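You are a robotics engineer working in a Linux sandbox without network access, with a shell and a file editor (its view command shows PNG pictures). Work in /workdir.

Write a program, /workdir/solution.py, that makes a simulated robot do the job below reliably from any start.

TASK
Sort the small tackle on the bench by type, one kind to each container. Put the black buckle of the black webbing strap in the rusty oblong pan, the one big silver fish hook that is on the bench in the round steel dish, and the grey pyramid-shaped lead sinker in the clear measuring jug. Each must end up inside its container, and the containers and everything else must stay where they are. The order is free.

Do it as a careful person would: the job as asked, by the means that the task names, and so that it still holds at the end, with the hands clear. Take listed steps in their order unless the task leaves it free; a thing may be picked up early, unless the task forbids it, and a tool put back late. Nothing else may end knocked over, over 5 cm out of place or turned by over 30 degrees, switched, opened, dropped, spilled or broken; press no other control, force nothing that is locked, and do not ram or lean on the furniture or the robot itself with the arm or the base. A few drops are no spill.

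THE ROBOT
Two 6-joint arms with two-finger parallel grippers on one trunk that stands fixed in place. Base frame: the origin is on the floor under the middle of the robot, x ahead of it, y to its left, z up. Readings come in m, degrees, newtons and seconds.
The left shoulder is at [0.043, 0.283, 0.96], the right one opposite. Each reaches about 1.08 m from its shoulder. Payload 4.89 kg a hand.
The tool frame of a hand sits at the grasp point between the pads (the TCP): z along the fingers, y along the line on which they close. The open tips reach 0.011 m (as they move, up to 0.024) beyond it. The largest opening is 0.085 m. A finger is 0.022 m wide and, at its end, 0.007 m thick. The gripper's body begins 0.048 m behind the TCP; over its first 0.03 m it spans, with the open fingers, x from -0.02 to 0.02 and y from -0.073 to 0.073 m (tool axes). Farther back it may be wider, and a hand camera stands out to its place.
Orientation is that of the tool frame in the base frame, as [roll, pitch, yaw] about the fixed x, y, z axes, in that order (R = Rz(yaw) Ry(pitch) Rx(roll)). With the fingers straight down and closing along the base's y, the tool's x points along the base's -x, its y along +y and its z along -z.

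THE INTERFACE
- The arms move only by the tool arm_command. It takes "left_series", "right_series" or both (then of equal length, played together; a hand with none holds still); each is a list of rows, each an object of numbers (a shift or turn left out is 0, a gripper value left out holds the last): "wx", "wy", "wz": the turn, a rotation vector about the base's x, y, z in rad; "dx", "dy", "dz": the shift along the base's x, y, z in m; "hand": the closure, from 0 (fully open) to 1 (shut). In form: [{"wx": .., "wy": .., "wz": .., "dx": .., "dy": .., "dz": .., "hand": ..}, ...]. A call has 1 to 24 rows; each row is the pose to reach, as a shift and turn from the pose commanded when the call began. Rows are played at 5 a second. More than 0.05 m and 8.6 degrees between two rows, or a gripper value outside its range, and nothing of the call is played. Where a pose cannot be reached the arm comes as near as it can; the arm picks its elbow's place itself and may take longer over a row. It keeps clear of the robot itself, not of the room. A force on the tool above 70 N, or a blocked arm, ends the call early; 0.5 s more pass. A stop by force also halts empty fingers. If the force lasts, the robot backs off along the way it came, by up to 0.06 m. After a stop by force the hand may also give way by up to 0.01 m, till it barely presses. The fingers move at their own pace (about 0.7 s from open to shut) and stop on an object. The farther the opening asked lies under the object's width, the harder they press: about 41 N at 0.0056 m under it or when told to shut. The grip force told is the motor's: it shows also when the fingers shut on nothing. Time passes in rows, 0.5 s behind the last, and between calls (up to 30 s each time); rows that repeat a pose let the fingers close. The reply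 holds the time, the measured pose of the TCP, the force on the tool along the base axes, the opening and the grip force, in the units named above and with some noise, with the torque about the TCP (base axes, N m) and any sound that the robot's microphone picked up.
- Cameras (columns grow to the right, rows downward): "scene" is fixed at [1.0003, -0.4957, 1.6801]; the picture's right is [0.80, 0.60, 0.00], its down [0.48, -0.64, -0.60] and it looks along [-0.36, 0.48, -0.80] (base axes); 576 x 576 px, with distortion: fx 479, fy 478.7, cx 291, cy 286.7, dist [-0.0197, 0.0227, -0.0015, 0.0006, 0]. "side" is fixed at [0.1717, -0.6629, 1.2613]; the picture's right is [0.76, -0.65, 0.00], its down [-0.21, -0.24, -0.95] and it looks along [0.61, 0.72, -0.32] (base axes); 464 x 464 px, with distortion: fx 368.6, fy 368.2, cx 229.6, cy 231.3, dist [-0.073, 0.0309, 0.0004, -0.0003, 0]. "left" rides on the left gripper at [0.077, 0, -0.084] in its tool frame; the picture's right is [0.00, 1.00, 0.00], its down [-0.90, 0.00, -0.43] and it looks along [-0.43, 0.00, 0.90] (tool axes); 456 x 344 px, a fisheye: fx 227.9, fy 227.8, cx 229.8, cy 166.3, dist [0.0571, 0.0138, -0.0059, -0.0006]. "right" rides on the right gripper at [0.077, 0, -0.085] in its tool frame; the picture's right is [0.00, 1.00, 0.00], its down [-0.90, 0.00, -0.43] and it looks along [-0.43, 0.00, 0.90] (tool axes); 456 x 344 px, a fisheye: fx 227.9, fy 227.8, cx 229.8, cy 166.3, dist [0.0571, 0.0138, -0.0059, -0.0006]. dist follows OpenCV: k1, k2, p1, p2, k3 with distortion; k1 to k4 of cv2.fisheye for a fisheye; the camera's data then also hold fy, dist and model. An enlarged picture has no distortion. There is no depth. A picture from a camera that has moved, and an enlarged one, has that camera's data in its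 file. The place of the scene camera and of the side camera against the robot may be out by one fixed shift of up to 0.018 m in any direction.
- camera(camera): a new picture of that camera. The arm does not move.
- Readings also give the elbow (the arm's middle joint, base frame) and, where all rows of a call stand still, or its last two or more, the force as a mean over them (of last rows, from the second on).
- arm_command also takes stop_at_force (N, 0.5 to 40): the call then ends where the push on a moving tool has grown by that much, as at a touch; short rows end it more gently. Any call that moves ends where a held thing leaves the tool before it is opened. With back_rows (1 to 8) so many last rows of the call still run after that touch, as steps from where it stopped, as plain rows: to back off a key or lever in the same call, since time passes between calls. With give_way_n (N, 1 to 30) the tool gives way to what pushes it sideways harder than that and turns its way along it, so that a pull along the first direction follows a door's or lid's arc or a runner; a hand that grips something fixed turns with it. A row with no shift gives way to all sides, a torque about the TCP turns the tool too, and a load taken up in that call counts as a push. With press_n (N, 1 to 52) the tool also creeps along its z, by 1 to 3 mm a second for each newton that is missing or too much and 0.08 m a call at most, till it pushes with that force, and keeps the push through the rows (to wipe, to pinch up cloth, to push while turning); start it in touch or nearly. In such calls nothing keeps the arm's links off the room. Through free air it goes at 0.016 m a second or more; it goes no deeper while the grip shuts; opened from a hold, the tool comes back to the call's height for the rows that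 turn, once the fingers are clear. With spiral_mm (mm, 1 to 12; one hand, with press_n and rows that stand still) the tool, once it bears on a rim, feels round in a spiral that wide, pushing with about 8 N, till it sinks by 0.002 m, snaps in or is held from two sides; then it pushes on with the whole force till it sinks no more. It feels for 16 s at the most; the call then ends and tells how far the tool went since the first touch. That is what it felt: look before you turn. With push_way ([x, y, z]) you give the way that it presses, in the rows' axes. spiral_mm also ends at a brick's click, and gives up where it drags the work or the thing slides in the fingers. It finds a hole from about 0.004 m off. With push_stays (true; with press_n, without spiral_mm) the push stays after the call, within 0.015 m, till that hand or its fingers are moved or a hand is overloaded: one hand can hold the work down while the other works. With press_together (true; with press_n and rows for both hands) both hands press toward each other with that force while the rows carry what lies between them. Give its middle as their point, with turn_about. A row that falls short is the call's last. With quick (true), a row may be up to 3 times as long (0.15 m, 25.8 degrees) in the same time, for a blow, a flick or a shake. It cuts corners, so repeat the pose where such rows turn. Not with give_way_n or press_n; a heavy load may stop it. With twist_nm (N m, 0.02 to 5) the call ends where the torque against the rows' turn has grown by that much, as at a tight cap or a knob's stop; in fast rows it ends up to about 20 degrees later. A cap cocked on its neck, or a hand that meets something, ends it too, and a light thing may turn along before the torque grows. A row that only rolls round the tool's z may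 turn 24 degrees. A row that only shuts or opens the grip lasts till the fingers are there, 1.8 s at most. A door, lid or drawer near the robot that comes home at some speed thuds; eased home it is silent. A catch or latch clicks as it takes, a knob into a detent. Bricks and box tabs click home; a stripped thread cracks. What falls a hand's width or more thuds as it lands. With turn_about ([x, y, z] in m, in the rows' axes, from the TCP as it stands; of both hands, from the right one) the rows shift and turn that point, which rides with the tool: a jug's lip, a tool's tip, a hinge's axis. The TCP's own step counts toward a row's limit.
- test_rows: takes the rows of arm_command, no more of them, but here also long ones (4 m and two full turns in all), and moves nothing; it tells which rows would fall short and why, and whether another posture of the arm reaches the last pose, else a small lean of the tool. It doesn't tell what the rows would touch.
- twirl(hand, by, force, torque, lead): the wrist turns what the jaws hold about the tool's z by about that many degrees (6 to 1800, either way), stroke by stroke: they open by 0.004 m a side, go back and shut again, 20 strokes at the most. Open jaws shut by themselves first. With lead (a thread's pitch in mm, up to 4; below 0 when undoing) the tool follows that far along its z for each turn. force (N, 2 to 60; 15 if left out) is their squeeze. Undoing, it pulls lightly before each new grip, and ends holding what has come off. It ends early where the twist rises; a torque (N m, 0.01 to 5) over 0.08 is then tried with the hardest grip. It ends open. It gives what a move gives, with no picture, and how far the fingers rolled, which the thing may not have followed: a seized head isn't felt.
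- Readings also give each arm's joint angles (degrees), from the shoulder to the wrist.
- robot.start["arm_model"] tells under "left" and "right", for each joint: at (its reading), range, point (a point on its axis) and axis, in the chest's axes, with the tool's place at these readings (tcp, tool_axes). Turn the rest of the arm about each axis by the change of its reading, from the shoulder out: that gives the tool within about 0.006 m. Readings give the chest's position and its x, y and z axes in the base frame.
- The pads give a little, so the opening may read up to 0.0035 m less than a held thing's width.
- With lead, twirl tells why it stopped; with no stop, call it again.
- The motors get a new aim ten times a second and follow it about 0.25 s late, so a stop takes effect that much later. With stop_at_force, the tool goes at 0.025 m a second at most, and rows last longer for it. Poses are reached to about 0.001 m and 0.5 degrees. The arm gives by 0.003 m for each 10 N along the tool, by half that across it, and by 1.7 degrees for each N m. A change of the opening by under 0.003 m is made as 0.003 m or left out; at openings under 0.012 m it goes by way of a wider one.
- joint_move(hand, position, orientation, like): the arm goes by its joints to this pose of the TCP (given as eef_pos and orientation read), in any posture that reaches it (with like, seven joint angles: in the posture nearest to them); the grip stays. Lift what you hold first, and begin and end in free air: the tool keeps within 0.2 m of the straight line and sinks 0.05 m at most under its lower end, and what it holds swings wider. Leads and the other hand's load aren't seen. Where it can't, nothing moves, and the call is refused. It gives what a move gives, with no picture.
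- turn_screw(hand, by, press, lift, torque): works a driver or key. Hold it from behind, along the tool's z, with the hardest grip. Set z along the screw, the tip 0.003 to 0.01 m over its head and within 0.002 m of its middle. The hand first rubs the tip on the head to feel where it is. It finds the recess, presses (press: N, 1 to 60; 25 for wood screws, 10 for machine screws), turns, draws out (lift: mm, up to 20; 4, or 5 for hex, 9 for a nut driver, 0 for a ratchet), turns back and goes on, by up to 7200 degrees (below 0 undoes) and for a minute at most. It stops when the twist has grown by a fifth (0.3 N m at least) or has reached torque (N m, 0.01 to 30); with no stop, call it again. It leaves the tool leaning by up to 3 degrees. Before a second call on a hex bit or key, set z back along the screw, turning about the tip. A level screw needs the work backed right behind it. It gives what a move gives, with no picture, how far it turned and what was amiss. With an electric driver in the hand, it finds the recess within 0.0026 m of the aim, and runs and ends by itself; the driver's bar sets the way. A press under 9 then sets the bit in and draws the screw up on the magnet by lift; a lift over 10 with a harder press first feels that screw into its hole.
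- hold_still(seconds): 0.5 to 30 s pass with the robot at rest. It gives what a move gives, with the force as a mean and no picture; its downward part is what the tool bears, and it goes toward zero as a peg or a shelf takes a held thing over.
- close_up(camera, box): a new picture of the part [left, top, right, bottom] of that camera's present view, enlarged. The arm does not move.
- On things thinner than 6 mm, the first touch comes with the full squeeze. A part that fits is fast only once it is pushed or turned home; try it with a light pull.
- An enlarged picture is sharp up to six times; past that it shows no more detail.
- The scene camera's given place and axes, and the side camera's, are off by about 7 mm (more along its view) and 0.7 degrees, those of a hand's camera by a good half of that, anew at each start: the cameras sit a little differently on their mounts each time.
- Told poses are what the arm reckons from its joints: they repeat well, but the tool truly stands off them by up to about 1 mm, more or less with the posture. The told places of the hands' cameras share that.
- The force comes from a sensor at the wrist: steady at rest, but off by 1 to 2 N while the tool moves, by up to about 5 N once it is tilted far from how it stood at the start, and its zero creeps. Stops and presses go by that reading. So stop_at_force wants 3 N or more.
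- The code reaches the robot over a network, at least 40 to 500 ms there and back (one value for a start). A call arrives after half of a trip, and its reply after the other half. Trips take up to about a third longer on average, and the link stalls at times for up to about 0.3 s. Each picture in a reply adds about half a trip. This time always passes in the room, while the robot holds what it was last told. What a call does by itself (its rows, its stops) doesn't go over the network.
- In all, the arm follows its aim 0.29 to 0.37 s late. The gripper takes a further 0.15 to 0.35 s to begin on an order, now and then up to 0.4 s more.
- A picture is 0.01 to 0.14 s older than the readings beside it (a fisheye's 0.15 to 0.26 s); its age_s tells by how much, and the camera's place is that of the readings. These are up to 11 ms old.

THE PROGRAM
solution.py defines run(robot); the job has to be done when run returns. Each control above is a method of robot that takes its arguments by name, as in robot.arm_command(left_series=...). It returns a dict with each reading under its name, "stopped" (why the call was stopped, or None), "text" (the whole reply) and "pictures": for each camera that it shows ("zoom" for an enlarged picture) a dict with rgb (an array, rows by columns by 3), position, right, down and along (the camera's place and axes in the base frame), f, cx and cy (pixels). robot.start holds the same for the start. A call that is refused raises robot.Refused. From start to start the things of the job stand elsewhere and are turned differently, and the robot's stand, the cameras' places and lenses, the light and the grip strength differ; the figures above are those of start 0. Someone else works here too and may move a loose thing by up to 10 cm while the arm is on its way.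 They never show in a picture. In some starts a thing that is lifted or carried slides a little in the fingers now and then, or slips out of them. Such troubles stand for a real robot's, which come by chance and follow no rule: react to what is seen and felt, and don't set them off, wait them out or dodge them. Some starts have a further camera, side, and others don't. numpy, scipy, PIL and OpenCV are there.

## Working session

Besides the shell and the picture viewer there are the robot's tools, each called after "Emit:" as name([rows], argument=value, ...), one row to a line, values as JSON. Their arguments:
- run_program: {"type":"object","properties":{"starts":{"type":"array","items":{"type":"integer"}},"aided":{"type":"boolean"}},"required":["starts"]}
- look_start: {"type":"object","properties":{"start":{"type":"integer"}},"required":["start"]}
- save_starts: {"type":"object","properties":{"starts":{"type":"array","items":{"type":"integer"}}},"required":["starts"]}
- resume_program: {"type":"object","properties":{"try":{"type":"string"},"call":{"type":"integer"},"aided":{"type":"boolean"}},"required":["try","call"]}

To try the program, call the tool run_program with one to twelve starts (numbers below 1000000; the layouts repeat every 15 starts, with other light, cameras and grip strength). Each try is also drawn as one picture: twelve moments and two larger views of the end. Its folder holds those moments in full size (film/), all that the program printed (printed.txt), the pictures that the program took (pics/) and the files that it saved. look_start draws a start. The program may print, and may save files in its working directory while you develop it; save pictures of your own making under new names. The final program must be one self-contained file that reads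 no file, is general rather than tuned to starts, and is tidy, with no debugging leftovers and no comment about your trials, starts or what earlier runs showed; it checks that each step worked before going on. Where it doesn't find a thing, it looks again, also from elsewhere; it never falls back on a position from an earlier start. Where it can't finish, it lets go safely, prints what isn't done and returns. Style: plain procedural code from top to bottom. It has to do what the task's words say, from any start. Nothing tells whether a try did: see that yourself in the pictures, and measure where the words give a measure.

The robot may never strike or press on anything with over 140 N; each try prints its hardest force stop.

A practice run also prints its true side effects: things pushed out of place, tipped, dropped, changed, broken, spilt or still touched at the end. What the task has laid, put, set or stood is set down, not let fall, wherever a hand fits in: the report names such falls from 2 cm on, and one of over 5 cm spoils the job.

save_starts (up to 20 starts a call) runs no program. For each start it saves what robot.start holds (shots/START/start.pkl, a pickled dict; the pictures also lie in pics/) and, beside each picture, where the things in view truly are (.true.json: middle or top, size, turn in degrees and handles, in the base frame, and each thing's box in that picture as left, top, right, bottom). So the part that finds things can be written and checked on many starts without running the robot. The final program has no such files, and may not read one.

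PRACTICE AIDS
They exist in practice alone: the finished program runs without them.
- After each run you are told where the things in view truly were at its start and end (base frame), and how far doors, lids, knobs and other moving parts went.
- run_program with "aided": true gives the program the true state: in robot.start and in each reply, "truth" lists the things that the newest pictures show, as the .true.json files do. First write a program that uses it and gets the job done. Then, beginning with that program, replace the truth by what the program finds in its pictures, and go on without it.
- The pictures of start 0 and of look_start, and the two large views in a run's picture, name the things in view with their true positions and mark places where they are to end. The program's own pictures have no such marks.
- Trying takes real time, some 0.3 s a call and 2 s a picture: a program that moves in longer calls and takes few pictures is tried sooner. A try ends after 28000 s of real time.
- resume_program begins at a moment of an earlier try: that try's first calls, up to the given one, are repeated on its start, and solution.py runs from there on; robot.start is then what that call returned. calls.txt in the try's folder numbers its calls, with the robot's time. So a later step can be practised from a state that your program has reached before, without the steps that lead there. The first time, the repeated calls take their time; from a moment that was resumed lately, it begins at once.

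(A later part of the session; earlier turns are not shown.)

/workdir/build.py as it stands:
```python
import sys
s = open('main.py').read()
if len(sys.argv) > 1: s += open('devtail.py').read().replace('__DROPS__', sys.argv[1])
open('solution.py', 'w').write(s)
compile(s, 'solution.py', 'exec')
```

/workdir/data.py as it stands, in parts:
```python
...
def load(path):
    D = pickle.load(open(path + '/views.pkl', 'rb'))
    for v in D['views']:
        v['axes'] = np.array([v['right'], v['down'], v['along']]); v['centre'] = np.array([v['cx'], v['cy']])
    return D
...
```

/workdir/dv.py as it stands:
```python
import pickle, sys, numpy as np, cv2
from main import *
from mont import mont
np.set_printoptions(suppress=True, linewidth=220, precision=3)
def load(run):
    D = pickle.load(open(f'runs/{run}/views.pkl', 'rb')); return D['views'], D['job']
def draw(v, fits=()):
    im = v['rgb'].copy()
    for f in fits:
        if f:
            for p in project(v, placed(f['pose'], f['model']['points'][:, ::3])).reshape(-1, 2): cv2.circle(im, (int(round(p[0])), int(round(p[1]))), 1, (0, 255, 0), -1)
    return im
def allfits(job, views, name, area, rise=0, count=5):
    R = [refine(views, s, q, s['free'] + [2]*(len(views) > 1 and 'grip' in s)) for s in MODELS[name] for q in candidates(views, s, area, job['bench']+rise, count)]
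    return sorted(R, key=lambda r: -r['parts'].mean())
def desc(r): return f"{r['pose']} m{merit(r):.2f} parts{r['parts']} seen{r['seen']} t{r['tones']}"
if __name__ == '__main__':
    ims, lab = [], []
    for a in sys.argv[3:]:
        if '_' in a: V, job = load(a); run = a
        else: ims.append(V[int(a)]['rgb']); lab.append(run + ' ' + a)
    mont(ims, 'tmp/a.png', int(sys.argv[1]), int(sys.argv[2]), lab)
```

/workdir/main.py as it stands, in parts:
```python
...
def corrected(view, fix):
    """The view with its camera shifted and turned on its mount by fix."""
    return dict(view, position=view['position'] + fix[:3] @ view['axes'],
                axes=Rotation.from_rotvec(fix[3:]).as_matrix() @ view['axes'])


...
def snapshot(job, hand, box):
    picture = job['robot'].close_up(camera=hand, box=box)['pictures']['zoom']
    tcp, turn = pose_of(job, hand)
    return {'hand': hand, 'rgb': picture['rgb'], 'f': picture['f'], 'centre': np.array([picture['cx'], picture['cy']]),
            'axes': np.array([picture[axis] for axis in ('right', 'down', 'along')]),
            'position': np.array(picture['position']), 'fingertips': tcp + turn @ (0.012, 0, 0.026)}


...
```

```bash
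cd /workdir && python build.py && python story.py 033_start26 sinker; grep -A150 "DROPPED sinker" runs/033_start26/log.txt | grep -E "GRASP|stop=stopped|grip|FIND jug" | sed -E 's/ t=[0-9.]+//; s/stop=stopped in (row [0-9]+)[^o]*.*off/\1 off/; s/ gf=.*stop=None//' | cut -c1-150 | head -24; python dv.py 4 300 033_start26 18 19 21 22
```

```text
033_start26 <T 525,80,8 t5> 3:540,86m.73 15:540,86m.72 16:540,86m.72 G-180/0/-153w02 touch22 GOT DROP@538,85,29
 <T 778,-220,8 t4> 18:795,-222m.79 19:795,-222m.78 G180/-32/-23w02 G180/17/150w048 touch41 miss; 21:795,-222m.78 22:794,-222m.78 G180/-32/-23w02 G180/17/145w048 touch40 miss; 24:795,-222m.78 25:795,-222m.78 G180/-32/-23w02 touch43 miss; 27:795,-222m.78 28:794,-222m.78 G-180/-17/-163w02 G180/17/150w048 touch40 miss; 30:795,-222m.78 31:794,-222m.78 G-180/-17/-163w02 G180/17/150w048 touch39 miss; 33:795,-222m.78 34:795,-222m.77 G-180/-17/-163w02 touch40 miss; 36:793,-218m.76 37:793,-218m.77 G-180/0/-164w02 G180/17/175w048 touch106 miss; 39:793,-218m.76 40:793,-218m.77 G-180/0/-164w02 G180/17/175w048 touch105 miss; 42:793,-218m.77 43:793,-218m.77 G-180/0/-164w02 touch117 miss; 45:793,-217m.77 46:793,-218m.77 G-180/0/-164w02 G180/17/180w048 touch14 GOT touch33 setdown
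 <T 701,21,8 t4> 48:717,18m.76 49:717,19m.76 G180/0/177w02 touch21 GOT PLACED
 <T 798,-343,12 t4> 52:814,-345m.73 END
 82:814,-345m.73 END

   grip right p=[ 0.7663 -0.2641  0.1847] o=[-179.7, -0.2, -158.9] F=[0.1, 0.3, 0.1] gap=0.0384
FIND jug [17] [ 0.65 -0.47  0.93 -0.19] [ 0.7871 -0.3297  0.      2.6289  0.9984  1.    ] m0.77 [0.78 0.78 0.77] [ 0.24 -0.23]
GRASP [ 0.785 -0.219  0.815] [180. -32. -23.] 0.02
GRASP [ 0.78 -0.22  0.81] [180.  17. 150.] 0.048
   grip right p=[ 0.8516 -0.2256  0.1945] o=[-179.9, 0.2, 176.5] F=[-0.5, -0.2, 0.1] gap=0.0685
   move right p=[ 0.7747 -0.2174  0.0413] o=[180.0, 17.0, 149.9] F=[-0.3, -0.4, 0.1] gap=0.0689 gf=0.1 row 23 off=7.5 {'stop_at_force': 4}
   grip right p=[ 0.7747 -0.2173  0.0414] o=[180.0, 17.0, 149.9] F=[-0.5, -0.3, 0.0] gap=0.0689
FIND jug [20] [ 0.65 -0.47  0.93 -0.19] [ 0.7869 -0.3296  0.      2.63    0.9997  1.    ] m0.77 [0.78 0.77 0.77] [ 0.23 -0.22]
GRASP [ 0.785 -0.219  0.815] [180. -32. -23.] 0.02
GRASP [ 0.78 -0.22  0.81] [180.  17. 145.] 0.048
   grip right p=[ 0.8516 -0.2257  0.1949] o=[-179.9, -0.1, 176.5] F=[0.1, -0.2, -0.2] gap=0.0689
   move right p=[ 0.7749 -0.2164  0.0402] o=[-179.9, 16.9, 145.1] F=[-0.2, -0.1, 0.1] gap=0.0689 gf=0.1 row 23 off=6.4 {'stop_at_force': 4}
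   grip right p=[ 0.7743 -0.2169  0.0405] o=[-179.9, 16.9, 145.1] F=[-0.5, -0.1, 0.2] gap=0.0685
FIND jug [23] [ 0.65 -0.47  0.93 -0.19] [ 0.7867 -0.3295  0.      2.6289  1.      1.    ] m0.77 [0.77 0.78 0.77] [ 0.23 -0.22]
GRASP [ 0.785 -0.219  0.815] [180. -32. -23.] 0.02
   grip right p=[ 0.8519 -0.2258  0.1944] o=[179.9, 0.2, 176.9] F=[-0.2, 0.1, 0.4] gap=0.0504
   move right p=[ 0.7735 -0.214   0.0432] o=[-179.8, -32.0, -23.6] F=[-0.7, -0.8, -0.1] gap=0.0508 gf=0.0 row 23 off=7.4 {'stop_at_force': 4}
   grip right p=[ 0.7733 -0.214   0.0434] o=[-179.8, -32.0, -23.6] F=[-0.6, -0.6, -0.1] gap=0.0508
FIND jug [26] [ 0.65 -0.47  0.93 -0.19] [ 0.787  -0.3297  0.      2.6291  0.9989  1.    ] m0.77 [0.78 0.77 0.77] [ 0.24 -0.22]
GRASP [ 0.79  -0.222  0.816] [-180.  -17. -163.] 0.02
GRASP [ 0.78 -0.22  0.81] [180.  17. 150.] 0.048
   grip right p=[ 0.8521 -0.2251  0.1955] o=[-179.8, 0.1, 176.9] F=[-0.3, -0.2, -0.1] gap=0.0685
   move right p=[ 0.7757 -0.2175  0.0395] o=[179.8, 17.0, 149.9] F=[-0.4, -0.4, 1.0] gap=0.0689 gf=0.1 row 24 off=5.5 {'stop_at_force': 4}
   grip right p=[ 0.7756 -0.2174  0.0395] o=[179.9, 17.0, 149.9] F=[0.0, -0.4, 0.8] gap=0.0689
```

View /workdir/tmp/a.png

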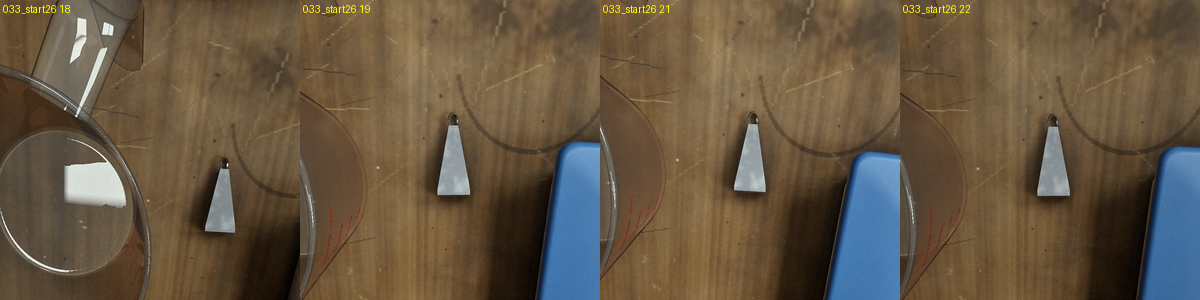

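```bash
cd /workdir && python build.py && awk 'length>120{print FILENAME": "FNR}' solution.py; python -m pyflakes solution.py 2>&1 | head -3; diff main_old8.py solution.py; md5sum solution.py
```

```text
python3.13: No module named pyflakes
17,18c17,18
< LUMPS = {'sinker': {'areas': (0.00015, 0.0011), 'spread': 0.04, 'gaps': (0.005, 0.06), 'spare': 0.001},
<          'buckle': {'areas': (0.0006, 0.006), 'spread': 0.16, 'gaps': (0, 0.04), 'spare': -0.0012}}
---
> LUMPS = {'sinker': {'areas': (0.00015, 0.0011), 'thinnest': 4, 'spread': 0.04, 'gaps': (0.005, 0.06), 'spare': 0.001},
>          'buckle': {'areas': (0.0006, 0.006), 'thinnest': 1, 'spread': 0.16, 'gaps': (0, 0.04), 'spare': -0.0012}}
173a174,178
> def beyond(edges, points):
>     """How far the points lie outside the convex shape with these edges."""
>     return (points[..., :2] @ edges[:, :2].T + edges[:, 2]).max(-1)
> 
> 
175c180
<     return (points[..., :2] @ job['edges'][:, :2].T + job['edges'][:, 2]).max(-1) < 0.005
---
>     return beyond(job['edges'], points) < 0.005
515c520,521
<     for lump in patches(((other > wood) | doubtful) & (np.isinf(distance) | tall), 5):
---
>     grey = ((other > wood) | doubtful) & (np.isinf(distance) | tall)
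>     for lump in patches(grey, 5) + patches(grey, LUMPS[name]['thinnest']):
599,607c605,613
<     """The level direction that leads from the point away from the walls near it, also from under a rim."""
<     walls = [job['clutter'][job['clutter'][:, 2] > job['bench']]]
<     for name, fit in job['found'].items():
<         if name in CONTAINERS:
<             scale = 1.3 if lies_in(job, point, name) else 0.7
<             walls.append(placed(fit['pose'], scale * fit['model']['points'].reshape(-1, 3)))
<     apart = (point - np.concatenate(walls)) * (1, 1, 0)
<     push = (np.linalg.norm(apart, axis=1) + 0.005) ** -6 @ apart
<     return push / np.linalg.norm(push)
---
>     """The level direction that leads from the point into the open, also from under a rim, and stays on the bench."""
>     ways = unit(np.radians(np.arange(0, 360, 5))).T
>     steps = point[:2] + np.linspace(0.01 * ways, 0.04 * ways, 4)
>     outside = {name: beyond(ConvexHull(outline_of(fit)[:, :2]).equations, steps)
>                for name, fit in job['found'].items() if name in CONTAINERS}
>     inside = [-distance for name, distance in outside.items() if lies_in(job, point, name)]
>     tall = job['clutter'][job['clutter'][:, 2] > job['bench'], :2]
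>     distances = inside or [*outside.values(), cKDTree(tall).query(steps)[0], -beyond(job['edges'], steps)]
>     return np.r_[ways[np.exp(-np.array(distances) / 0.015).sum((0, 1)).argmin()], 0]
914c920
<     if not wall_within(job, tcp, load['span'] + 0.015) or any(lies_in(job, tcp, name) for name in CONTAINERS):
---
>     if not wall_within(job, tcp, load['span'] + 0.02) or any(lies_in(job, tcp, name) for name in CONTAINERS):
916c922,924
<     return move(job, hand, tcp + 0.03 * way_out(job, tcp) + 0.005 * UP, turn, 0.01)
---
>     near, gap = standing_near(job, tcp), gap_of(job, hand)
>     targets = tcp + np.outer((0.04, 0.03, 0.02), way_out(job, tcp)) + 0.005 * UP
>     return move(job, hand, min(targets, key=lambda target: crowding(near, target, turn, gap)), turn, 0.01)
5a4a5b878f3c443a52fcb785f2d4540d  solution.py
```

Emit:
run_program(starts=[1012,2008,3031,4054,5070,6092,7113,8135,9156,10178,11199,12221])

```text
start 1012: the program ran to its end; ended at 338 s after 154 calls; force stops 0; side effects: none; picture: runs/034_start1012/film.png
truly, at the start (base frame, m): strap buckle middle [0.772, 0.022, 0.812], turned 118.0 degrees; rusty loaf pan middle [0.597, 0.031, 0.836], turned -20.0 degrees; big fishing hook middle [0.58, 0.482, 0.809], turned -43.0 degrees; steel parts dish middle [0.798, 0.238, 0.827], turned 3.0 degrees; small lead pyramid sinker middle [0.663, 0.198, 0.817], turned -47.0 degrees; measuring jug middle [0.856, -0.299, 0.879], turned 5.0 degrees
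truly, at the end (base frame, m): strap buckle middle [0.56, 0.045, 0.816], turned 100.0 degrees; rusty loaf pan middle [0.597, 0.031, 0.836], turned -20.0 degrees; big fishing hook middle [0.798, 0.236, 0.822], turned -45.0 degrees; steel parts dish middle [0.798, 0.238, 0.827], turned 3.0 degrees; small lead pyramid sinker middle [0.818, -0.314, 0.819], turned -56.0 degrees; measuring jug middle [0.856, -0.299, 0.879], turned 5.0 degrees
truly, parts that move: drive head switch turns from 0 (shut) to 48 (open) degrees: -0 at the start, -0 to -0 on the way, -0 at the end; speed dial turns from 0 (shut) to 240 (open) degrees: 0 at the start, 0 to 0 on the way, 0 at the end; tool drawer slides from 0 (shut) to 320 (open) mm: 0 at the start, 0 to 0 on the way, 0 at the end; counter zero key slides from 0 (shut) to 2 (open) mm: -0 at the start, -0 to -0 on the way, -0 at the end; take-up switch turns from 0 (shut) to 48 (open) degrees: -0 at the start, -0 to -0 on the way, -0 at the end; power switch turns from 0 (shut) to 48 (open) degrees: -0 at the start, -0 to -0 on the way, -0 at the end; kitchen scale tare button slides from 0 (shut) to 2 (open) mm: -0 at the start, -0 to -0 on the way, -0 at the end; degreaser bottle trigger turns from 0 (shut) to 20 (open) degrees: -0 at the start, -0 to -0 on the way, -0 at the end
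The sinker lies in the jug.
The hook lies in the dish.
The buckle lies in the pan.

start 2008: the program ran to its end; ended at 435 s after 176 calls; force stops 0; side effects: none; picture: runs/034_start2008/film.png
truly, at the start (base frame, m): strap buckle middle [0.6, 0.089, 0.808], turned -25.0 degrees; rusty loaf pan middle [0.623, -0.188, 0.831], turned 57.0 degrees; big fishing hook middle [0.457, 0.27, 0.805], turned 104.0 degrees; steel parts dish middle [0.714, 0.313, 0.825], turned 26.0 degrees; small lead pyramid sinker middle [0.477, 0.122, 0.812], turned -86.0 degrees; measuring jug middle [0.857, -0.271, 0.875], turned -178.0 degrees
truly, at the end (base frame, m): strap buckle middle [0.603, -0.22, 0.814], turned -32.0 degrees; rusty loaf pan middle [0.623, -0.188, 0.831], turned 57.0 degrees; big fishing hook middle [0.714, 0.315, 0.82], turned 120.0 degrees; steel parts dish middle [0.714, 0.313, 0.825], turned 26.0 degrees; small lead pyramid sinker middle [0.883, -0.239, 0.829], turned -130.0 degrees; measuring jug middle [0.858, -0.271, 0.875], turned -178.0 degrees
truly, parts that move: drive head switch turns from 0 (shut) to 48 (open) degrees: -0 at the start, -0 to -0 on the way, -0 at the end; speed dial turns from 0 (shut) to 240 (open) degrees: 0 at the start, 0 to 0 on the way, 0 at the end; counter zero key slides from 0 (shut) to 2 (open) mm: -0 at the start, -0 to -0 on the way, -0 at the end; take-up switch turns from 0 (shut) to 48 (open) degrees: -0 at the start, -0 to -0 on the way, -0 at the end; tool drawer slides from 0 (shut) to 320 (open) mm: 0 at the start, 0 to 0 on the way, 0 at the end; power switch turns from 0 (shut) to 48 (open) degrees: -0 at the start, -0 to -0 on the way, -0 at the end; degreaser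 bottle trigger turns from 0 (shut) to 20 (open) degrees: -0 at the start, -0 to -0 on the way, -0 at the end; kitchen scale tare button slides from 0 (shut) to 2 (open) mm: -0 at the start, -0 to -0 on the way, -0 at the end
The sinker lies in the jug.
The hook lies in the dish.
The buckle lies in the pan.

start 3031: the program ran to its end; ended at 288 s after 135 calls; force stops 0; side effects: none; picture: runs/034_start3031/film.png
truly, at the start (base frame, m): strap buckle middle [0.718, 0.26, 0.805], turned 66.0 degrees; rusty loaf pan middle [0.668, -0.157, 0.829], turned 132.0 degrees; big fishing hook middle [0.709, 0.481, 0.802], turned -166.0 degrees; steel parts dish middle [0.916, 0.357, 0.821], turned -88.0 degrees; small lead pyramid sinker middle [0.66, 0.047, 0.81], turned 118.0 degrees; measuring jug middle [0.892, -0.169, 0.873], turned 113.0 degrees; drive head switch middle [0.813, 0.458, 0.891], turned to -0.0 degrees (shut 0.0, open 48.0); speed dial middle [0.818, 0.526, 0.882], turned to 0.0 degrees (shut 0.0, open 240.0); black webbing strap middle [0.723, 0.293, 0.804], its own corners [[0.688, 0.215, 0.801], [0.704, 0.207, 0.801], [0.732, 0.272, 0.802], [0.747, 0.281, 0.802]], 88% lying open; take-up switch middle [0.806, 0.593, 0.891], turned to -0.0 degrees (shut 0.0, open 48.0)
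truly, at the end (base frame, m): strap buckle middle [0.696, -0.187, 0.809], turned 80.0 degrees; rusty loaf pan middle [0.668, -0.157, 0.829], turned 132.0 degrees; big fishing hook middle [0.915, 0.358, 0.816], turned -165.0 degrees; steel parts dish middle [0.916, 0.357, 0.821], turned -88.0 degrees; small lead pyramid sinker middle [0.909, -0.166, 0.814], turned 9.0 degrees; measuring jug middle [0.89, -0.17, 0.873], turned 113.0 degrees
truly, parts that move: drive head switch turns from 0 (shut) to 48 (open) degrees: -0 at the start, -0 to -0 on the way, -0 at the end; speed dial turns from 0 (shut) to 240 (open) degrees: 0 at the start, 0 to 0 on the way, 0 at the end; take-up switch turns from 0 (shut) to 48 (open) degrees: -0 at the start, -0 to -0 on the way, -0 at the end; counter zero key slides from 0 (shut) to 2 (open) mm: -0 at the start, -0 to -0 on the way, -0 at the end; tool drawer slides from 0 (shut) to 320 (open) mm: 0 at the start, 0 to 0 on the way, 0 at the end; power switch turns from 0 (shut) to 48 (open) degrees: -0 at the start, -0 to -0 on the way, -0 at the end; kitchen scale tare button slides from 0 (shut) to 2 (open) mm: -0 at the start, -0 to -0 on the way, -0 at the end; degreaser bottle trigger turns from 0 (shut) to 20 (open) degrees: -0 at the start, -0 to -0 on the way, -0 at the end
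The sinker lies in the jug.
The hook lies in the dish.
The buckle lies in the pan.

start 4054: the program ran to its end; ended at 413 s after 186 calls; force stops 0; side effects: none; picture: runs/034_start4054/film.png
truly, at the start (base frame, m): strap buckle middle [0.625, -0.022, 0.802], turned -152.0 degrees; rusty loaf pan middle [0.564, -0.219, 0.825], turned -78.0 degrees; big fishing hook middle [0.702, 0.422, 0.799], turned 149.0 degrees; steel parts dish middle [0.933, 0.179, 0.819], turned 107.0 degrees; small lead pyramid sinker middle [0.522, 0.069, 0.807], turned 34.0 degrees; measuring jug middle [0.754, -0.364, 0.87], turned 160.0 degrees; black webbing strap middle [0.601, -0.044, 0.801], its own corners [[0.677, -0.005, 0.798], [0.668, 0.011, 0.798], [0.606, -0.022, 0.799], [0.588, -0.02, 0.799]], 89% lying open
truly, at the end (base frame, m): strap buckle middle [0.571, -0.261, 0.806], turned -137.0 degrees; rusty loaf pan middle [0.564, -0.219, 0.825], turned -78.0 degrees; big fishing hook middle [0.927, 0.172, 0.814], turned -176.0 degrees; steel parts dish middle [0.933, 0.179, 0.819], turned 107.0 degrees; small lead pyramid sinker middle [0.764, -0.351, 0.809], turned -132.0 degrees; measuring jug middle [0.754, -0.364, 0.87], turned 160.0 degrees
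truly, parts that move: drive head switch turns from 0 (shut) to 48 (open) degrees: -0 at the start, -0 to -0 on the way, -0 at the end; speed dial turns from 0 (shut) to 240 (open) degrees: 0 at the start, 0 to 0 on the way, 0 at the end; take-up switch turns from 0 (shut) to 48 (open) degrees: -0 at the start, -0 to -0 on the way, -0 at the end; tool drawer slides from 0 (shut) to 320 (open) mm: 0 at the start, 0 to 0 on the way, 0 at the end; counter zero key slides from 0 (shut) to 2 (open) mm: -0 at the start, -0 to -0 on the way, -0 at the end; power switch turns from 0 (shut) to 48 (open) degrees: -0 at the start, -0 to -0 on the way, -0 at the end; degreaser bottle trigger turns from 0 (shut) to 20 (open) degrees: -0 at the start, -0 to -0 on the way, -0 at the end; tackle drawer slides from 0 (shut) to 320 (open) mm: 0 at the start, 0 to 0 on the way, 0 at the end
The sinker lies in the jug.
The hook lies in the dish.
The buckle lies in the pan.

start 5070: the program ran to its end; ended at 295 s after 136 calls; force stops 0; side effects: none; picture: runs/034_start5070/film.png
truly, at the start (base frame, m): strap buckle middle [0.652, 0.255, 0.801], turned -46.0 degrees; rusty loaf pan middle [0.655, -0.23, 0.826], turned -175.0 degrees; big fishing hook middle [0.713, 0.153, 0.798], turned -143.0 degrees; steel parts dish middle [0.888, 0.228, 0.819], turned 180.0 degrees; small lead pyramid sinker middle [0.569, 0.032, 0.806], turned 5.0 degrees; measuring jug middle [0.889, -0.247, 0.869], turned -11.0 degrees
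truly, at the end (base frame, m): strap buckle middle [0.616, -0.235, 0.806], turned -65.0 degrees; rusty loaf pan middle [0.655, -0.23, 0.826], turned -175.0 degrees; big fishing hook middle [0.887, 0.227, 0.813], turned -145.0 degrees; steel parts dish middle [0.888, 0.228, 0.819], turned 180.0 degrees; small lead pyramid sinker middle [0.867, -0.225, 0.805], turned 55.0 degrees; measuring jug middle [0.889, -0.242, 0.869], turned -11.0 degrees
truly, parts that move: drive head switch turns from 0 (shut) to 48 (open) degrees: -0 at the start, -0 to -0 on the way, -0 at the end; speed dial turns from 0 (shut) to 240 (open) degrees: 0 at the start, 0 to 0 on the way, 0 at the end; counter zero key slides from 0 (shut) to 2 (open) mm: -0 at the start, -0 to -0 on the way, -0 at the end; tool drawer slides from 0 (shut) to 320 (open) mm: 0 at the start, 0 to 0 on the way, 0 at the end; take-up switch turns from 0 (shut) to 48 (open) degrees: -0 at the start, -0 to -0 on the way, -0 at the end; power switch turns from 0 (shut) to 48 (open) degrees: -0 at the start, -0 to -0 on the way, -0 at the end; kitchen scale tare button slides from 0 (shut) to 2 (open) mm: -0 at the start, -0 to -0 on the way, -0 at the end; degreaser bottle trigger turns from 0 (shut) to 20 (open) degrees: -0 at the start, -0 to -0 on the way, -0 at the end
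The sinker lies in the jug.
The hook lies in the dish.
The buckle lies in the pan.

start 6092: the program ran to its end; ended at 379 s after 161 calls; force stops 0; side effects: none; picture: runs/034_start6092/film.png
truly, at the start (base frame, m): strap buckle middle [0.603, 0.046, 0.799], turned -85.0 degrees; rusty loaf pan middle [0.608, -0.194, 0.824], turned 172.0 degrees; big fishing hook middle [0.559, 0.488, 0.796], turned 104.0 degrees; steel parts dish middle [0.922, 0.225, 0.814], turned 84.0 degrees; small lead pyramid sinker middle [0.721, 0.297, 0.803], turned 120.0 degrees; measuring jug middle [0.808, -0.294, 0.867], turned -91.0 degrees; black webbing strap middle [0.615, 0.015, 0.798], its own corners [[0.607, 0.1, 0.795], [0.589, 0.098, 0.795], [0.596, 0.029, 0.796], [0.588, 0.013, 0.796]], 88% lying open
truly, at the end (base frame, m): strap buckle middle [0.648, -0.199, 0.804], turned -61.0 degrees; rusty loaf pan middle [0.608, -0.194, 0.824], turned 172.0 degrees; big fishing hook middle [0.923, 0.226, 0.809], turned 105.0 degrees; steel parts dish middle [0.922, 0.225, 0.814], turned 84.0 degrees; small lead pyramid sinker middle [0.804, -0.277, 0.821], turned 101.0 degrees; measuring jug middle [0.797, -0.296, 0.867], turned -88.0 degrees
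truly, parts that move: drive head switch turns from 0 (shut) to 48 (open) degrees: -0 at the start, -0 to -0 on the way, -0 at the end; speed dial turns from 0 (shut) to 240 (open) degrees: 0 at the start, 0 to 0 on the way, 0 at the end; counter zero key slides from 0 (shut) to 2 (open) mm: -0 at the start, -0 to -0 on the way, -0 at the end; take-up switch turns from 0 (shut) to 48 (open) degrees: -0 at the start, -0 to -0 on the way, -0 at the end; tool drawer slides from 0 (shut) to 320 (open) mm: 0 at the start, 0 to 0 on the way, 0 at the end; power switch turns from 0 (shut) to 48 (open) degrees: -0 at the start, -0 to -0 on the way, -0 at the end; kitchen scale tare button slides from 0 (shut) to 2 (open) mm: -0 at the start, -0 to -0 on the way, -0 at the end; degreaser bottle trigger turns from 0 (shut) to 20 (open) degrees: -0 at the start, -0 to -0 on the way, -0 at the end
The sinker lies in the jug.
The hook lies in the dish.
The buckle lies in the pan.

start 7113: the program ran to its end; ended at 373 s after 161 calls; force stops 0; side effects: none; picture: runs/034_start7113/film.png
truly, at the start (base frame, m): strap buckle middle [0.686, 0.279, 0.798], turned 83.0 degrees; rusty loaf pan middle [0.57, -0.01, 0.821], turned -174.0 degrees; big fishing hook middle [0.507, 0.113, 0.795], turned -133.0 degrees; steel parts dish middle [0.801, 0.307, 0.813], turned -178.0 degrees; small lead pyramid sinker middle [0.644, 0.393, 0.804], turned 132.0 degrees; measuring jug middle [0.864, -0.192, 0.866], turned -160.0 degrees; drive head switch middle [0.799, 0.438, 0.884], turned to -0.0 degrees (shut 0.0, open 48.0); speed dial middle [0.801, 0.507, 0.875], turned to 0.0 degrees (shut 0.0, open 240.0); black webbing strap middle [0.681, 0.312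, 0.797], its own corners [[0.671, 0.227, 0.794], [0.688, 0.225, 0.794], [0.696, 0.295, 0.795], [0.708, 0.308, 0.795]], 88% lying open; take-up switch middle [0.786, 0.573, 0.884], turned to -0.0 degrees (shut 0.0, open 48.0); counter zero key middle [0.867, 0.44, 0.865], slid to -0.0 (shut 0.0, open 0.002); power switch middle [0.78, 0.632, 0.884], turned to -0.0 degrees (shut 0.0, open 48.0)
truly, at the end (base frame, m): strap buckle middle [0.526, -0.014, 0.802], turned 44.0 degrees; rusty loaf pan middle [0.57, -0.01, 0.821], turned -174.0 degrees; big fishing hook middle [0.8, 0.307, 0.808], turned -135.0 degrees; steel parts dish middle [0.801, 0.307, 0.813], turned -178.0 degrees; small lead pyramid sinker middle [0.864, -0.18, 0.823], turned 59.0 degrees; measuring jug middle [0.86, -0.193, 0.866], turned -161.0 degrees
truly, parts that move: drive head switch turns from 0 (shut) to 48 (open) degrees: -0 at the start, -0 to -0 on the way, -0 at the end; speed dial turns from 0 (shut) to 240 (open) degrees: 0 at the start, 0 to 0 on the way, 0 at the end; take-up switch turns from 0 (shut) to 48 (open) degrees: -0 at the start, -0 to -0 on the way, -0 at the end; counter zero key slides from 0 (shut) to 2 (open) mm: -0 at the start, -0 to -0 on the way, -0 at the end; power switch turns from 0 (shut) to 48 (open) degrees: -0 at the start, -0 to -0 on the way, -0 at the end; tool drawer slides from 0 (shut) to 320 (open) mm: 0 at the start, 0 to 0 on the way, 0 at the end; kitchen scale tare button slides from 0 (shut) to 2 (open) mm: -0 at the start, -0 to -0 on the way, -0 at the end; degreaser bottle trigger turns from 0 (shut) to 20 (open) degrees: -0 at the start, -0 to -0 on the way, -0 at the end
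The sinker lies in the jug.
The hook lies in the dish.
The buckle lies in the pan.

start 8135: the program ran to its end; ended at 322 s after 142 calls; force stops 0; side effects: none; picture: runs/034_start8135/film.png
truly, at the start (base frame, m): strap buckle middle [0.647, 0.112, 0.806], turned 156.0 degrees; rusty loaf pan middle [0.492, -0.291, 0.829], turned -87.0 degrees; big fishing hook middle [0.672, 0.181, 0.803], turned -130.0 degrees; steel parts dish middle [0.835, 0.202, 0.823], turned 90.0 degrees; small lead pyramid sinker middle [0.594, 0.288, 0.81], turned -156.0 degrees; measuring jug middle [0.747, -0.325, 0.873], turned 60.0 degrees; drive head switch middle [0.792, 0.338, 0.891], turned to -0.0 degrees (shut 0.0, open 48.0); black webbing strap middle [0.614, 0.117, 0.804], its own corners [[0.692, 0.082, 0.801], [0.699, 0.098, 0.801], [0.635, 0.126, 0.803], [0.625, 0.142, 0.803]], 88% lying open
truly, at the end (base frame, m): strap buckle middle [0.491, -0.336, 0.812], turned 141.0 degrees; rusty loaf pan middle [0.492, -0.291, 0.829], turned -87.0 degrees; big fishing hook middle [0.834, 0.203, 0.818], turned -130.0 degrees; steel parts dish middle [0.835, 0.202, 0.823], turned 90.0 degrees; small lead pyramid sinker middle [0.746, -0.343, 0.814], turned -148.0 degrees; measuring jug middle [0.747, -0.325, 0.873], turned 60.0 degrees; black webbing strap middle [0.479, -0.296, 0.807], its own corners [[0.526, -0.376, 0.81], [0.537, -0.362, 0.813], [0.462, -0.196, 0.827], [0.444, -0.198, 0.824]], 90% lying open; white plastic chip middle [0.524, -0.373, 0.806], turned -76.0 degrees
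truly, parts that move: drive head switch turns from 0 (shut) to 48 (open) degrees: -0 at the start, -0 to -0 on the way, -0 at the end; speed dial turns from 0 (shut) to 240 (open) degrees: 0 at the start, 0 to 0 on the way, 0 at the end; counter zero key slides from 0 (shut) to 2 (open) mm: -0 at the start, -0 to -0 on the way, -0 at the end; take-up switch turns from 0 (shut) to 48 (open) degrees: -0 at the start, -0 to -0 on the way, -0 at the end; power switch turns from 0 (shut) to 48 (open) degrees: -0 at the start, -0 to -0 on the way, -0 at the end; tool drawer slides from 0 (shut) to 320 (open) mm: 0 at the start, 0 to 0 on the way, 0 at the end; kitchen scale tare button slides from 0 (shut) to 2 (open) mm: -0 at the start, -0 to -0 on the way, -0 at the end; degreaser bottle trigger turns from 0 (shut) to 20 (open) degrees: -0 at the start, -0 to -0 on the way, -0 at the end
The sinker lies in the jug.
The hook lies in the dish.
The buckle lies in the pan.

start 9156: the program ran to its end; ended at 417 s after 177 calls; force stops 0; side effects: none; picture: runs/034_start9156/film.png
truly, at the start (base frame, m): strap buckle middle [0.483, 0.208, 0.808], turned -67.0 degrees; rusty loaf pan middle [0.523, -0.153, 0.832], turned 74.0 degrees; big fishing hook middle [0.468, 0.034, 0.805], turned -175.0 degrees; steel parts dish middle [0.862, 0.244, 0.825], turned -8.0 degrees; small lead pyramid sinker middle [0.47, 0.281, 0.812], turned -139.0 degrees; measuring jug middle [0.745, -0.256, 0.875], turned 156.0 degrees; black webbing strap middle [0.504, 0.183, 0.806], its own corners [[0.47, 0.261, 0.803], [0.454, 0.254, 0.803], [0.482, 0.19, 0.804], [0.479, 0.173, 0.804]], 88% lying open
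truly, at the end (base frame, m): strap buckle middle [0.514, -0.19, 0.811], turned -16.0 degrees; rusty loaf pan middle [0.523, -0.153, 0.832], turned 74.0 degrees; big fishing hook middle [0.862, 0.247, 0.82], turned 175.0 degrees; steel parts dish middle [0.862, 0.244, 0.825], turned -8.0 degrees; small lead pyramid sinker middle [0.762, -0.27, 0.816], turned -74.0 degrees; measuring jug middle [0.748, -0.261, 0.875], turned 155.0 degrees
truly, parts that move: drive head switch turns from 0 (shut) to 48 (open) degrees: -0 at the start, -0 to -0 on the way, -0 at the end; speed dial turns from 0 (shut) to 240 (open) degrees: 0 at the start, 0 to 0 on the way, 0 at the end; counter zero key slides from 0 (shut) to 2 (open) mm: -0 at the start, -0 to -0 on the way, -0 at the end; take-up switch turns from 0 (shut) to 48 (open) degrees: -0 at the start, -0 to -0 on the way, -0 at the end; tool drawer slides from 0 (shut) to 320 (open) mm: 0 at the start, 0 to 0 on the way, 0 at the end; power switch turns from 0 (shut) to 48 (open) degrees: -0 at the start, -0 to -0 on the way, -0 at the end; kitchen scale tare button slides from 0 (shut) to 2 (open) mm: -0 at the start, -0 to -0 on the way, -0 at the end; degreaser bottle trigger turns from 0 (shut) to 20 (open) degrees: -0 at the start, -0 to -0 on the way, -0 at the end
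The sinker lies in the jug.
The hook lies in the dish.
The buckle lies in the pan.

start 10178: the program ran to its end; ended at 317 s after 153 calls; force stops 0; side effects: none; picture: runs/034_start10178/film.png
truly, at the start (base frame, m): strap buckle middle [0.633, 0.209, 0.803], turned -166.0 degrees; rusty loaf pan middle [0.63, 0.001, 0.828], turned -83.0 degrees; big fishing hook middle [0.649, 0.292, 0.801], turned -142.0 degrees; steel parts dish middle [0.899, 0.25, 0.82], turned -93.0 degrees; small lead pyramid sinker middle [0.761, 0.229, 0.808], turned 69.0 degrees; measuring jug middle [0.835, -0.32, 0.871], turned 96.0 degrees
truly, at the end (base frame, m): strap buckle middle [0.634, -0.039, 0.807], turned -171.0 degrees; rusty loaf pan middle [0.63, 0.001, 0.828], turned -83.0 degrees; big fishing hook middle [0.899, 0.251, 0.815], turned -124.0 degrees; steel parts dish middle [0.899, 0.25, 0.82], turned -93.0 degrees; small lead pyramid sinker middle [0.836, -0.335, 0.812], turned 89.0 degrees; measuring jug middle [0.835, -0.319, 0.871], turned 96.0 degrees
truly, parts that move: drive head switch turns from 0 (shut) to 48 (open) degrees: -0 at the start, -0 to -0 on the way, -0 at the end; speed dial turns from 0 (shut) to 240 (open) degrees: 0 at the start, 0 to 0 on the way, 0 at the end; tool drawer slides from 0 (shut) to 320 (open) mm: 0 at the start, 0 to 0 on the way, 0 at the end; take-up switch turns from 0 (shut) to 48 (open) degrees: -0 at the start, -0 to -0 on the way, -0 at the end; counter zero key slides from 0 (shut) to 2 (open) mm: -0 at the start, -0 to -0 on the way, -0 at the end; power switch turns from 0 (shut) to 48 (open) degrees: -0 at the start, -0 to -0 on the way, -0 at the end; degreaser bottle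 trigger turns from 0 (shut) to 20 (open) degrees: -0 at the start, -0 to -0 on the way, -0 at the end; tackle drawer slides from 0 (shut) to 320 (open) mm: 0 at the start, 0 to 0 on the way, 0 at the end
The sinker lies in the jug.
The hook lies in the dish.
The buckle lies in the pan.

start 11199: the program ran to its end; ended at 284 s after 137 calls; force stops 0; side effects: none; picture: runs/034_start11199/film.png
truly, at the start (base frame, m): strap buckle middle [0.643, 0.007, 0.812], turned -111.0 degrees; rusty loaf pan middle [0.511, -0.173, 0.835], turned 96.0 degrees; big fishing hook middle [0.531, 0.362, 0.81], turned 64.0 degrees; steel parts dish middle [0.755, 0.289, 0.828], turned 156.0 degrees; small lead pyramid sinker middle [0.465, 0.272, 0.817], turned 104.0 degrees; measuring jug middle [0.713, -0.209, 0.88], turned 175.0 degrees
truly, at the end (base frame, m): strap buckle middle [0.514, -0.212, 0.817], turned -149.0 degrees; rusty loaf pan middle [0.511, -0.173, 0.835], turned 96.0 degrees; big fishing hook middle [0.756, 0.294, 0.823], turned 65.0 degrees; steel parts dish middle [0.755, 0.289, 0.828], turned 156.0 degrees; small lead pyramid sinker middle [0.722, -0.202, 0.816], turned 169.0 degrees; measuring jug middle [0.713, -0.209, 0.88], turned 175.0 degrees
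truly, parts that move: drive head switch turns from 0 (shut) to 48 (open) degrees: -0 at the start, -0 to -0 on the way, -0 at the end; speed dial turns from 0 (shut) to 240 (open) degrees: 0 at the start, 0 to 0 on the way, 0 at the end; counter zero key slides from 0 (shut) to 2 (open) mm: -0 at the start, -0 to -0 on the way, -0 at the end; take-up switch turns from 0 (shut) to 48 (open) degrees: -0 at the start, -0 to -0 on the way, -0 at the end; tool drawer slides from 0 (shut) to 320 (open) mm: 0 at the start, 0 to 0 on the way, 0 at the end; power switch turns from 0 (shut) to 48 (open) degrees: -0 at the start, -0 to -0 on the way, -0 at the end; degreaser bottle trigger turns from 0 (shut) to 20 (open) degrees: -0 at the start, -0 to -0 on the way, -0 at the end; kitchen scale tare button slides from 0 (shut) to 2 (open) mm: -0 at the start, -0 to -0 on the way, -0 at the end
The sinker lies in the jug.
The hook lies in the dish.
The buckle lies in the pan.

start 12221: the program ran to its end; ended at 348 s after 164 calls; force stops 0; side effects: none; picture: runs/034_start12221/film.png
truly, at the start (base frame, m): strap buckle middle [0.609, 0.125, 0.795], turned 166.0 degrees; rusty loaf pan middle [0.589, -0.157, 0.819], turned -84.0 degrees; big fishing hook middle [0.645, 0.262, 0.792], turned 162.0 degrees; steel parts dish middle [0.934, 0.179, 0.81], turned -6.0 degrees; small lead pyramid sinker middle [0.525, 0.08, 0.8], turned -62.0 degrees; measuring jug middle [0.774, -0.321, 0.863], turned 151.0 degrees; black webbing strap middle [0.578, 0.124, 0.793], its own corners [[0.659, 0.104, 0.791], [0.663, 0.121, 0.791], [0.599, 0.131, 0.798], [0.589, 0.146, 0.796]], 87% lying open
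truly, at the end (base frame, m): strap buckle middle [0.593, -0.199, 0.799], turned 147.0 degrees; rusty loaf pan middle [0.589, -0.157, 0.819], turned -84.0 degrees; big fishing hook middle [0.936, 0.18, 0.805], turned 162.0 degrees; steel parts dish middle [0.934, 0.179, 0.81], turned -6.0 degrees; small lead pyramid sinker middle [0.821, -0.348, 0.819], turned -15.0 degrees; measuring jug middle [0.777, -0.319, 0.863], turned 151.0 degrees
truly, parts that move: drive head switch turns from 0 (shut) to 48 (open) degrees: -0 at the start, -0 to -0 on the way, -0 at the end; speed dial turns from 0 (shut) to 240 (open) degrees: 0 at the start, 0 to 0 on the way, 0 at the end; counter zero key slides from 0 (shut) to 2 (open) mm: -0 at the start, -0 to -0 on the way, -0 at the end; take-up switch turns from 0 (shut) to 48 (open) degrees: -0 at the start, -0 to -0 on the way, -0 at the end; tool drawer slides from 0 (shut) to 320 (open) mm: 0 at the start, 0 to 0 on the way, 0 at the end; power switch turns from 0 (shut) to 48 (open) degrees: -0 at the start, -0 to -0 on the way, -0 at the end; degreaser bottle trigger turns from 0 (shut) to 20 (open) degrees: -0 at the start, -0 to -0 on the way, -0 at the end; tackle drawer slides from 0 (shut) to 320 (open) mm: 0 at the start, 0 to 0 on the way, 0 at the end
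The sinker lies in the jug.
The hook lies in the dish.
The buckle lies in the pan.
```

```bash
cd /workdir && cp main.py main_old10.py && cat > t_end.py <<'EOF'
import glob, json, cv2, numpy as np, sys
END = {1012: [(0.818,-0.314,0.819),(0.798,0.236,0.822),(0.56,0.045,0.816)], 2008: [(0.883,-0.239,0.829),(0.714,0.315,0.82),(0.603,-0.22,0.814)],
3031: [(0.909,-0.166,0.814),(0.915,0.358,0.816),(0.696,-0.187,0.809)], 4054: [(0.764,-0.351,0.809),(0.927,0.172,0.814),(0.571,-0.261,0.806)],
5070: [(0.867,-0.225,0.805),(0.887,0.227,0.813),(0.616,-0.235,0.806)], 6092: [(0.804,-0.277,0.821),(0.923,0.226,0.809),(0.648,-0.199,0.804)],
7113: [(0.864,-0.18,0.823),(0.8,0.307,0.808),(0.526,-0.014,0.802)], 8135: [(0.746,-0.343,0.814),(0.834,0.203,0.818),(0.491,-0.336,0.812)],
9156: [(0.762,-0.27,0.816),(0.862,0.247,0.82),(0.514,-0.19,0.811)], 10178: [(0.836,-0.335,0.812),(0.899,0.251,0.815),(0.634,-0.039,0.807)],
11199: [(0.722,-0.202,0.816),(0.756,0.294,0.823),(0.514,-0.212,0.817)], 12221: [(0.821,-0.348,0.819),(0.936,0.18,0.805),(0.593,-0.199,0.799)]}
tiles = []
for s, pts in END.items():
    P = sorted(glob.glob(f'runs/034_start{s}/pics/*_zoom.png'))
    for pt in pts:
        for p in P[::-1]:
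            j = json.load(open(p[:-4] + '.json')); l = np.array([j[k] for k in ('right', 'down', 'along')]) @ (np.array(pt) - j['position'])
            if np.linalg.norm(np.array(pt[:2]) - j['position'][:2]) < 0.16:
                im = cv2.imread(p); u = l[:2] / l[2] * j['f'] + (j['cx'], j['cy'])
                if (u > 0.2 * im.shape[0]).all() and (u < 0.8 * im.shape[0]).all(): break
        h = int(0.085 / l[2] * j['f']); t = cv2.resize(cv2.getRectSubPix(im, (2 * h, 2 * h), tuple(map(float, u))), (165, 165), interpolation=cv2.INTER_AREA)
        cv2.putText(t, str(s), (3, 12), 0, 0.4, (0, 255, 255)); tiles.append(t)
    C = [l.split()[-1] for l in open(f'runs/034_start{s}/calls.txt')]
    runs = [len(x) for x in ''.join('c' if c == 'close_up' else 'a' for c in C).split('c')]
    print(s, runs[14:])
cv2.imwrite('tmp/a.png', np.vstack([np.hstack(tiles[i:i + 9]) for i in range(0, 36, 9)]))
EOF
python t_end.py
```

```text
1012 [1, 2, 3, 15, 1, 2, 10, 6, 1, 3, 1, 1, 15, 1, 2, 1, 1, 15, 1, 3, 1, 3, 1, 2, 1, 2]
2008 [1, 2, 3, 11, 6, 1, 3, 1, 1, 14, 1, 2, 1, 10, 1, 1, 16, 1, 3, 2, 3, 15, 1, 2, 1, 3, 1, 3, 1, 2]
3031 [1, 2, 3, 10, 6, 1, 2, 1, 1, 16, 1, 3, 2, 1, 16, 1, 2, 1, 2, 1, 3, 1, 2]
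4054 [1, 2, 3, 11, 6, 1, 3, 1, 1, 14, 1, 1, 10, 1, 1, 10, 1, 2, 1, 16, 1, 2, 1, 1, 15, 1, 2, 1, 3, 1, 2, 1, 2]
5070 [1, 2, 3, 10, 6, 1, 3, 1, 1, 15, 1, 3, 2, 1, 16, 1, 2, 1, 3, 1, 3, 1, 2]
6092 [1, 2, 1, 16, 2, 3, 10, 6, 1, 2, 1, 2, 1, 1, 15, 1, 2, 2, 3, 15, 1, 2, 1, 3, 1, 2, 1, 2]
7113 [1, 2, 1, 17, 1, 1, 10, 6, 1, 2, 2, 1, 1, 16, 1, 3, 2, 1, 16, 1, 2, 1, 2, 2, 1, 3, 1, 2]
8135 [1, 2, 3, 11, 6, 1, 2, 1, 2, 1, 1, 15, 1, 3, 2, 3, 15, 1, 2, 1, 3, 1, 3, 1, 2]
9156 [1, 2, 3, 15, 2, 3, 10, 6, 1, 3, 1, 1, 12, 1, 1, 16, 1, 3, 2, 1, 16, 1, 2, 1, 3, 1, 3, 1, 2]
10178 [1, 2, 1, 16, 1, 1, 10, 6, 1, 3, 1, 1, 15, 1, 2, 1, 1, 15, 2, 2, 1, 3, 1, 2, 2, 2]
11199 [1, 2, 3, 11, 6, 1, 3, 1, 1, 15, 1, 3, 2, 1, 16, 1, 2, 1, 3, 1, 3, 1, 2]
12221 [1, 2, 3, 14, 2, 3, 10, 6, 1, 2, 1, 1, 1, 2, 1, 1, 15, 1, 2, 2, 1, 16, 1, 2, 1, 3, 1, 2, 1, 2]
```

View /workdir/tmp/a.png

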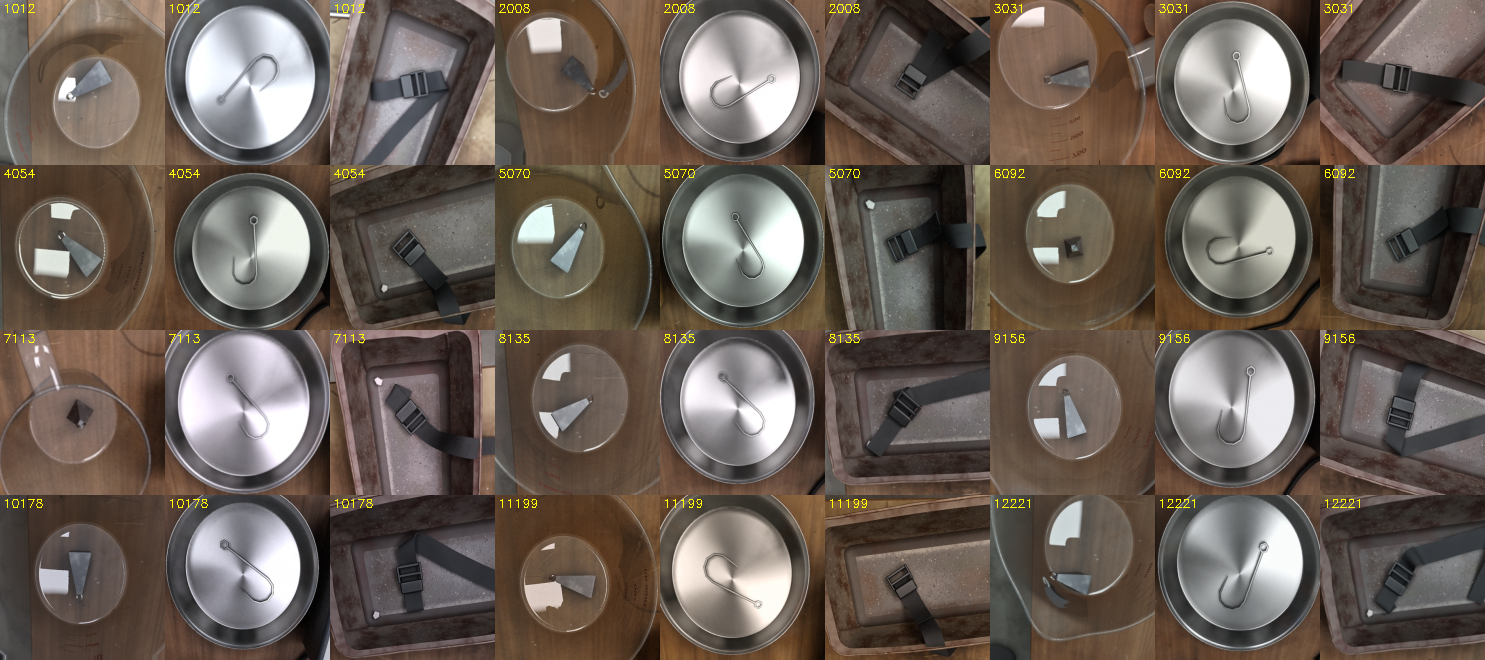

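```bash
cd /workdir && cat > t_re.py <<'EOF'
import glob, json, cv2, numpy as np
rows = []
for s, idx in {2008: (22, 24, 25, 26, 28, 29), 4054: (22, 24, 25, 27, 28, 31), 9156: (25, 27, 28, 30, 16, 19), 12221: (16, 18, 19, 22, 23, 24)}.items():
    P = sorted(glob.glob(f'runs/034_start{s}/pics/*_zoom.png')); row = []
    for i in idx:
        j = json.load(open(P[i][:-4] + '.json')); t = cv2.resize(cv2.imread(P[i]), (230, 230), interpolation=cv2.INTER_AREA)
        cv2.putText(t, f"{s} #{i} {j['position'][0]:.2f},{j['position'][1]:.2f}", (3, 12), 0, 0.42, (0, 255, 255)); row.append(t)
    rows.append(np.hstack(row))
cv2.imwrite('tmp/a.png', np.vstack(rows))
EOF
python t_re.py; sed -n 43,64p runs/034_start12221/calls.txt | tr '\n' ';'
```

```text
43 102.9 s close_up;44 105.1 s arm_command;45 106.6 s arm_command;46 108.0 s arm_command;47 108.9 s arm_command;48 114.5 s arm_command;49 117.3 s arm_command;50 118.6 s arm_command;51 120.1 s arm_command;52 121.9 s arm_command;53 123.3 s arm_command;54 124.7 s arm_command;55 126.6 s arm_command;56 128.4 s arm_command;57 131.7 s arm_command;58 131.8 s close_up;59 136.2 s arm_command;60 139.7 s arm_command;61 139.8 s close_up;62 141.7 s arm_command;63 145.0 s arm_command;64 148.9 s arm_command;
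```

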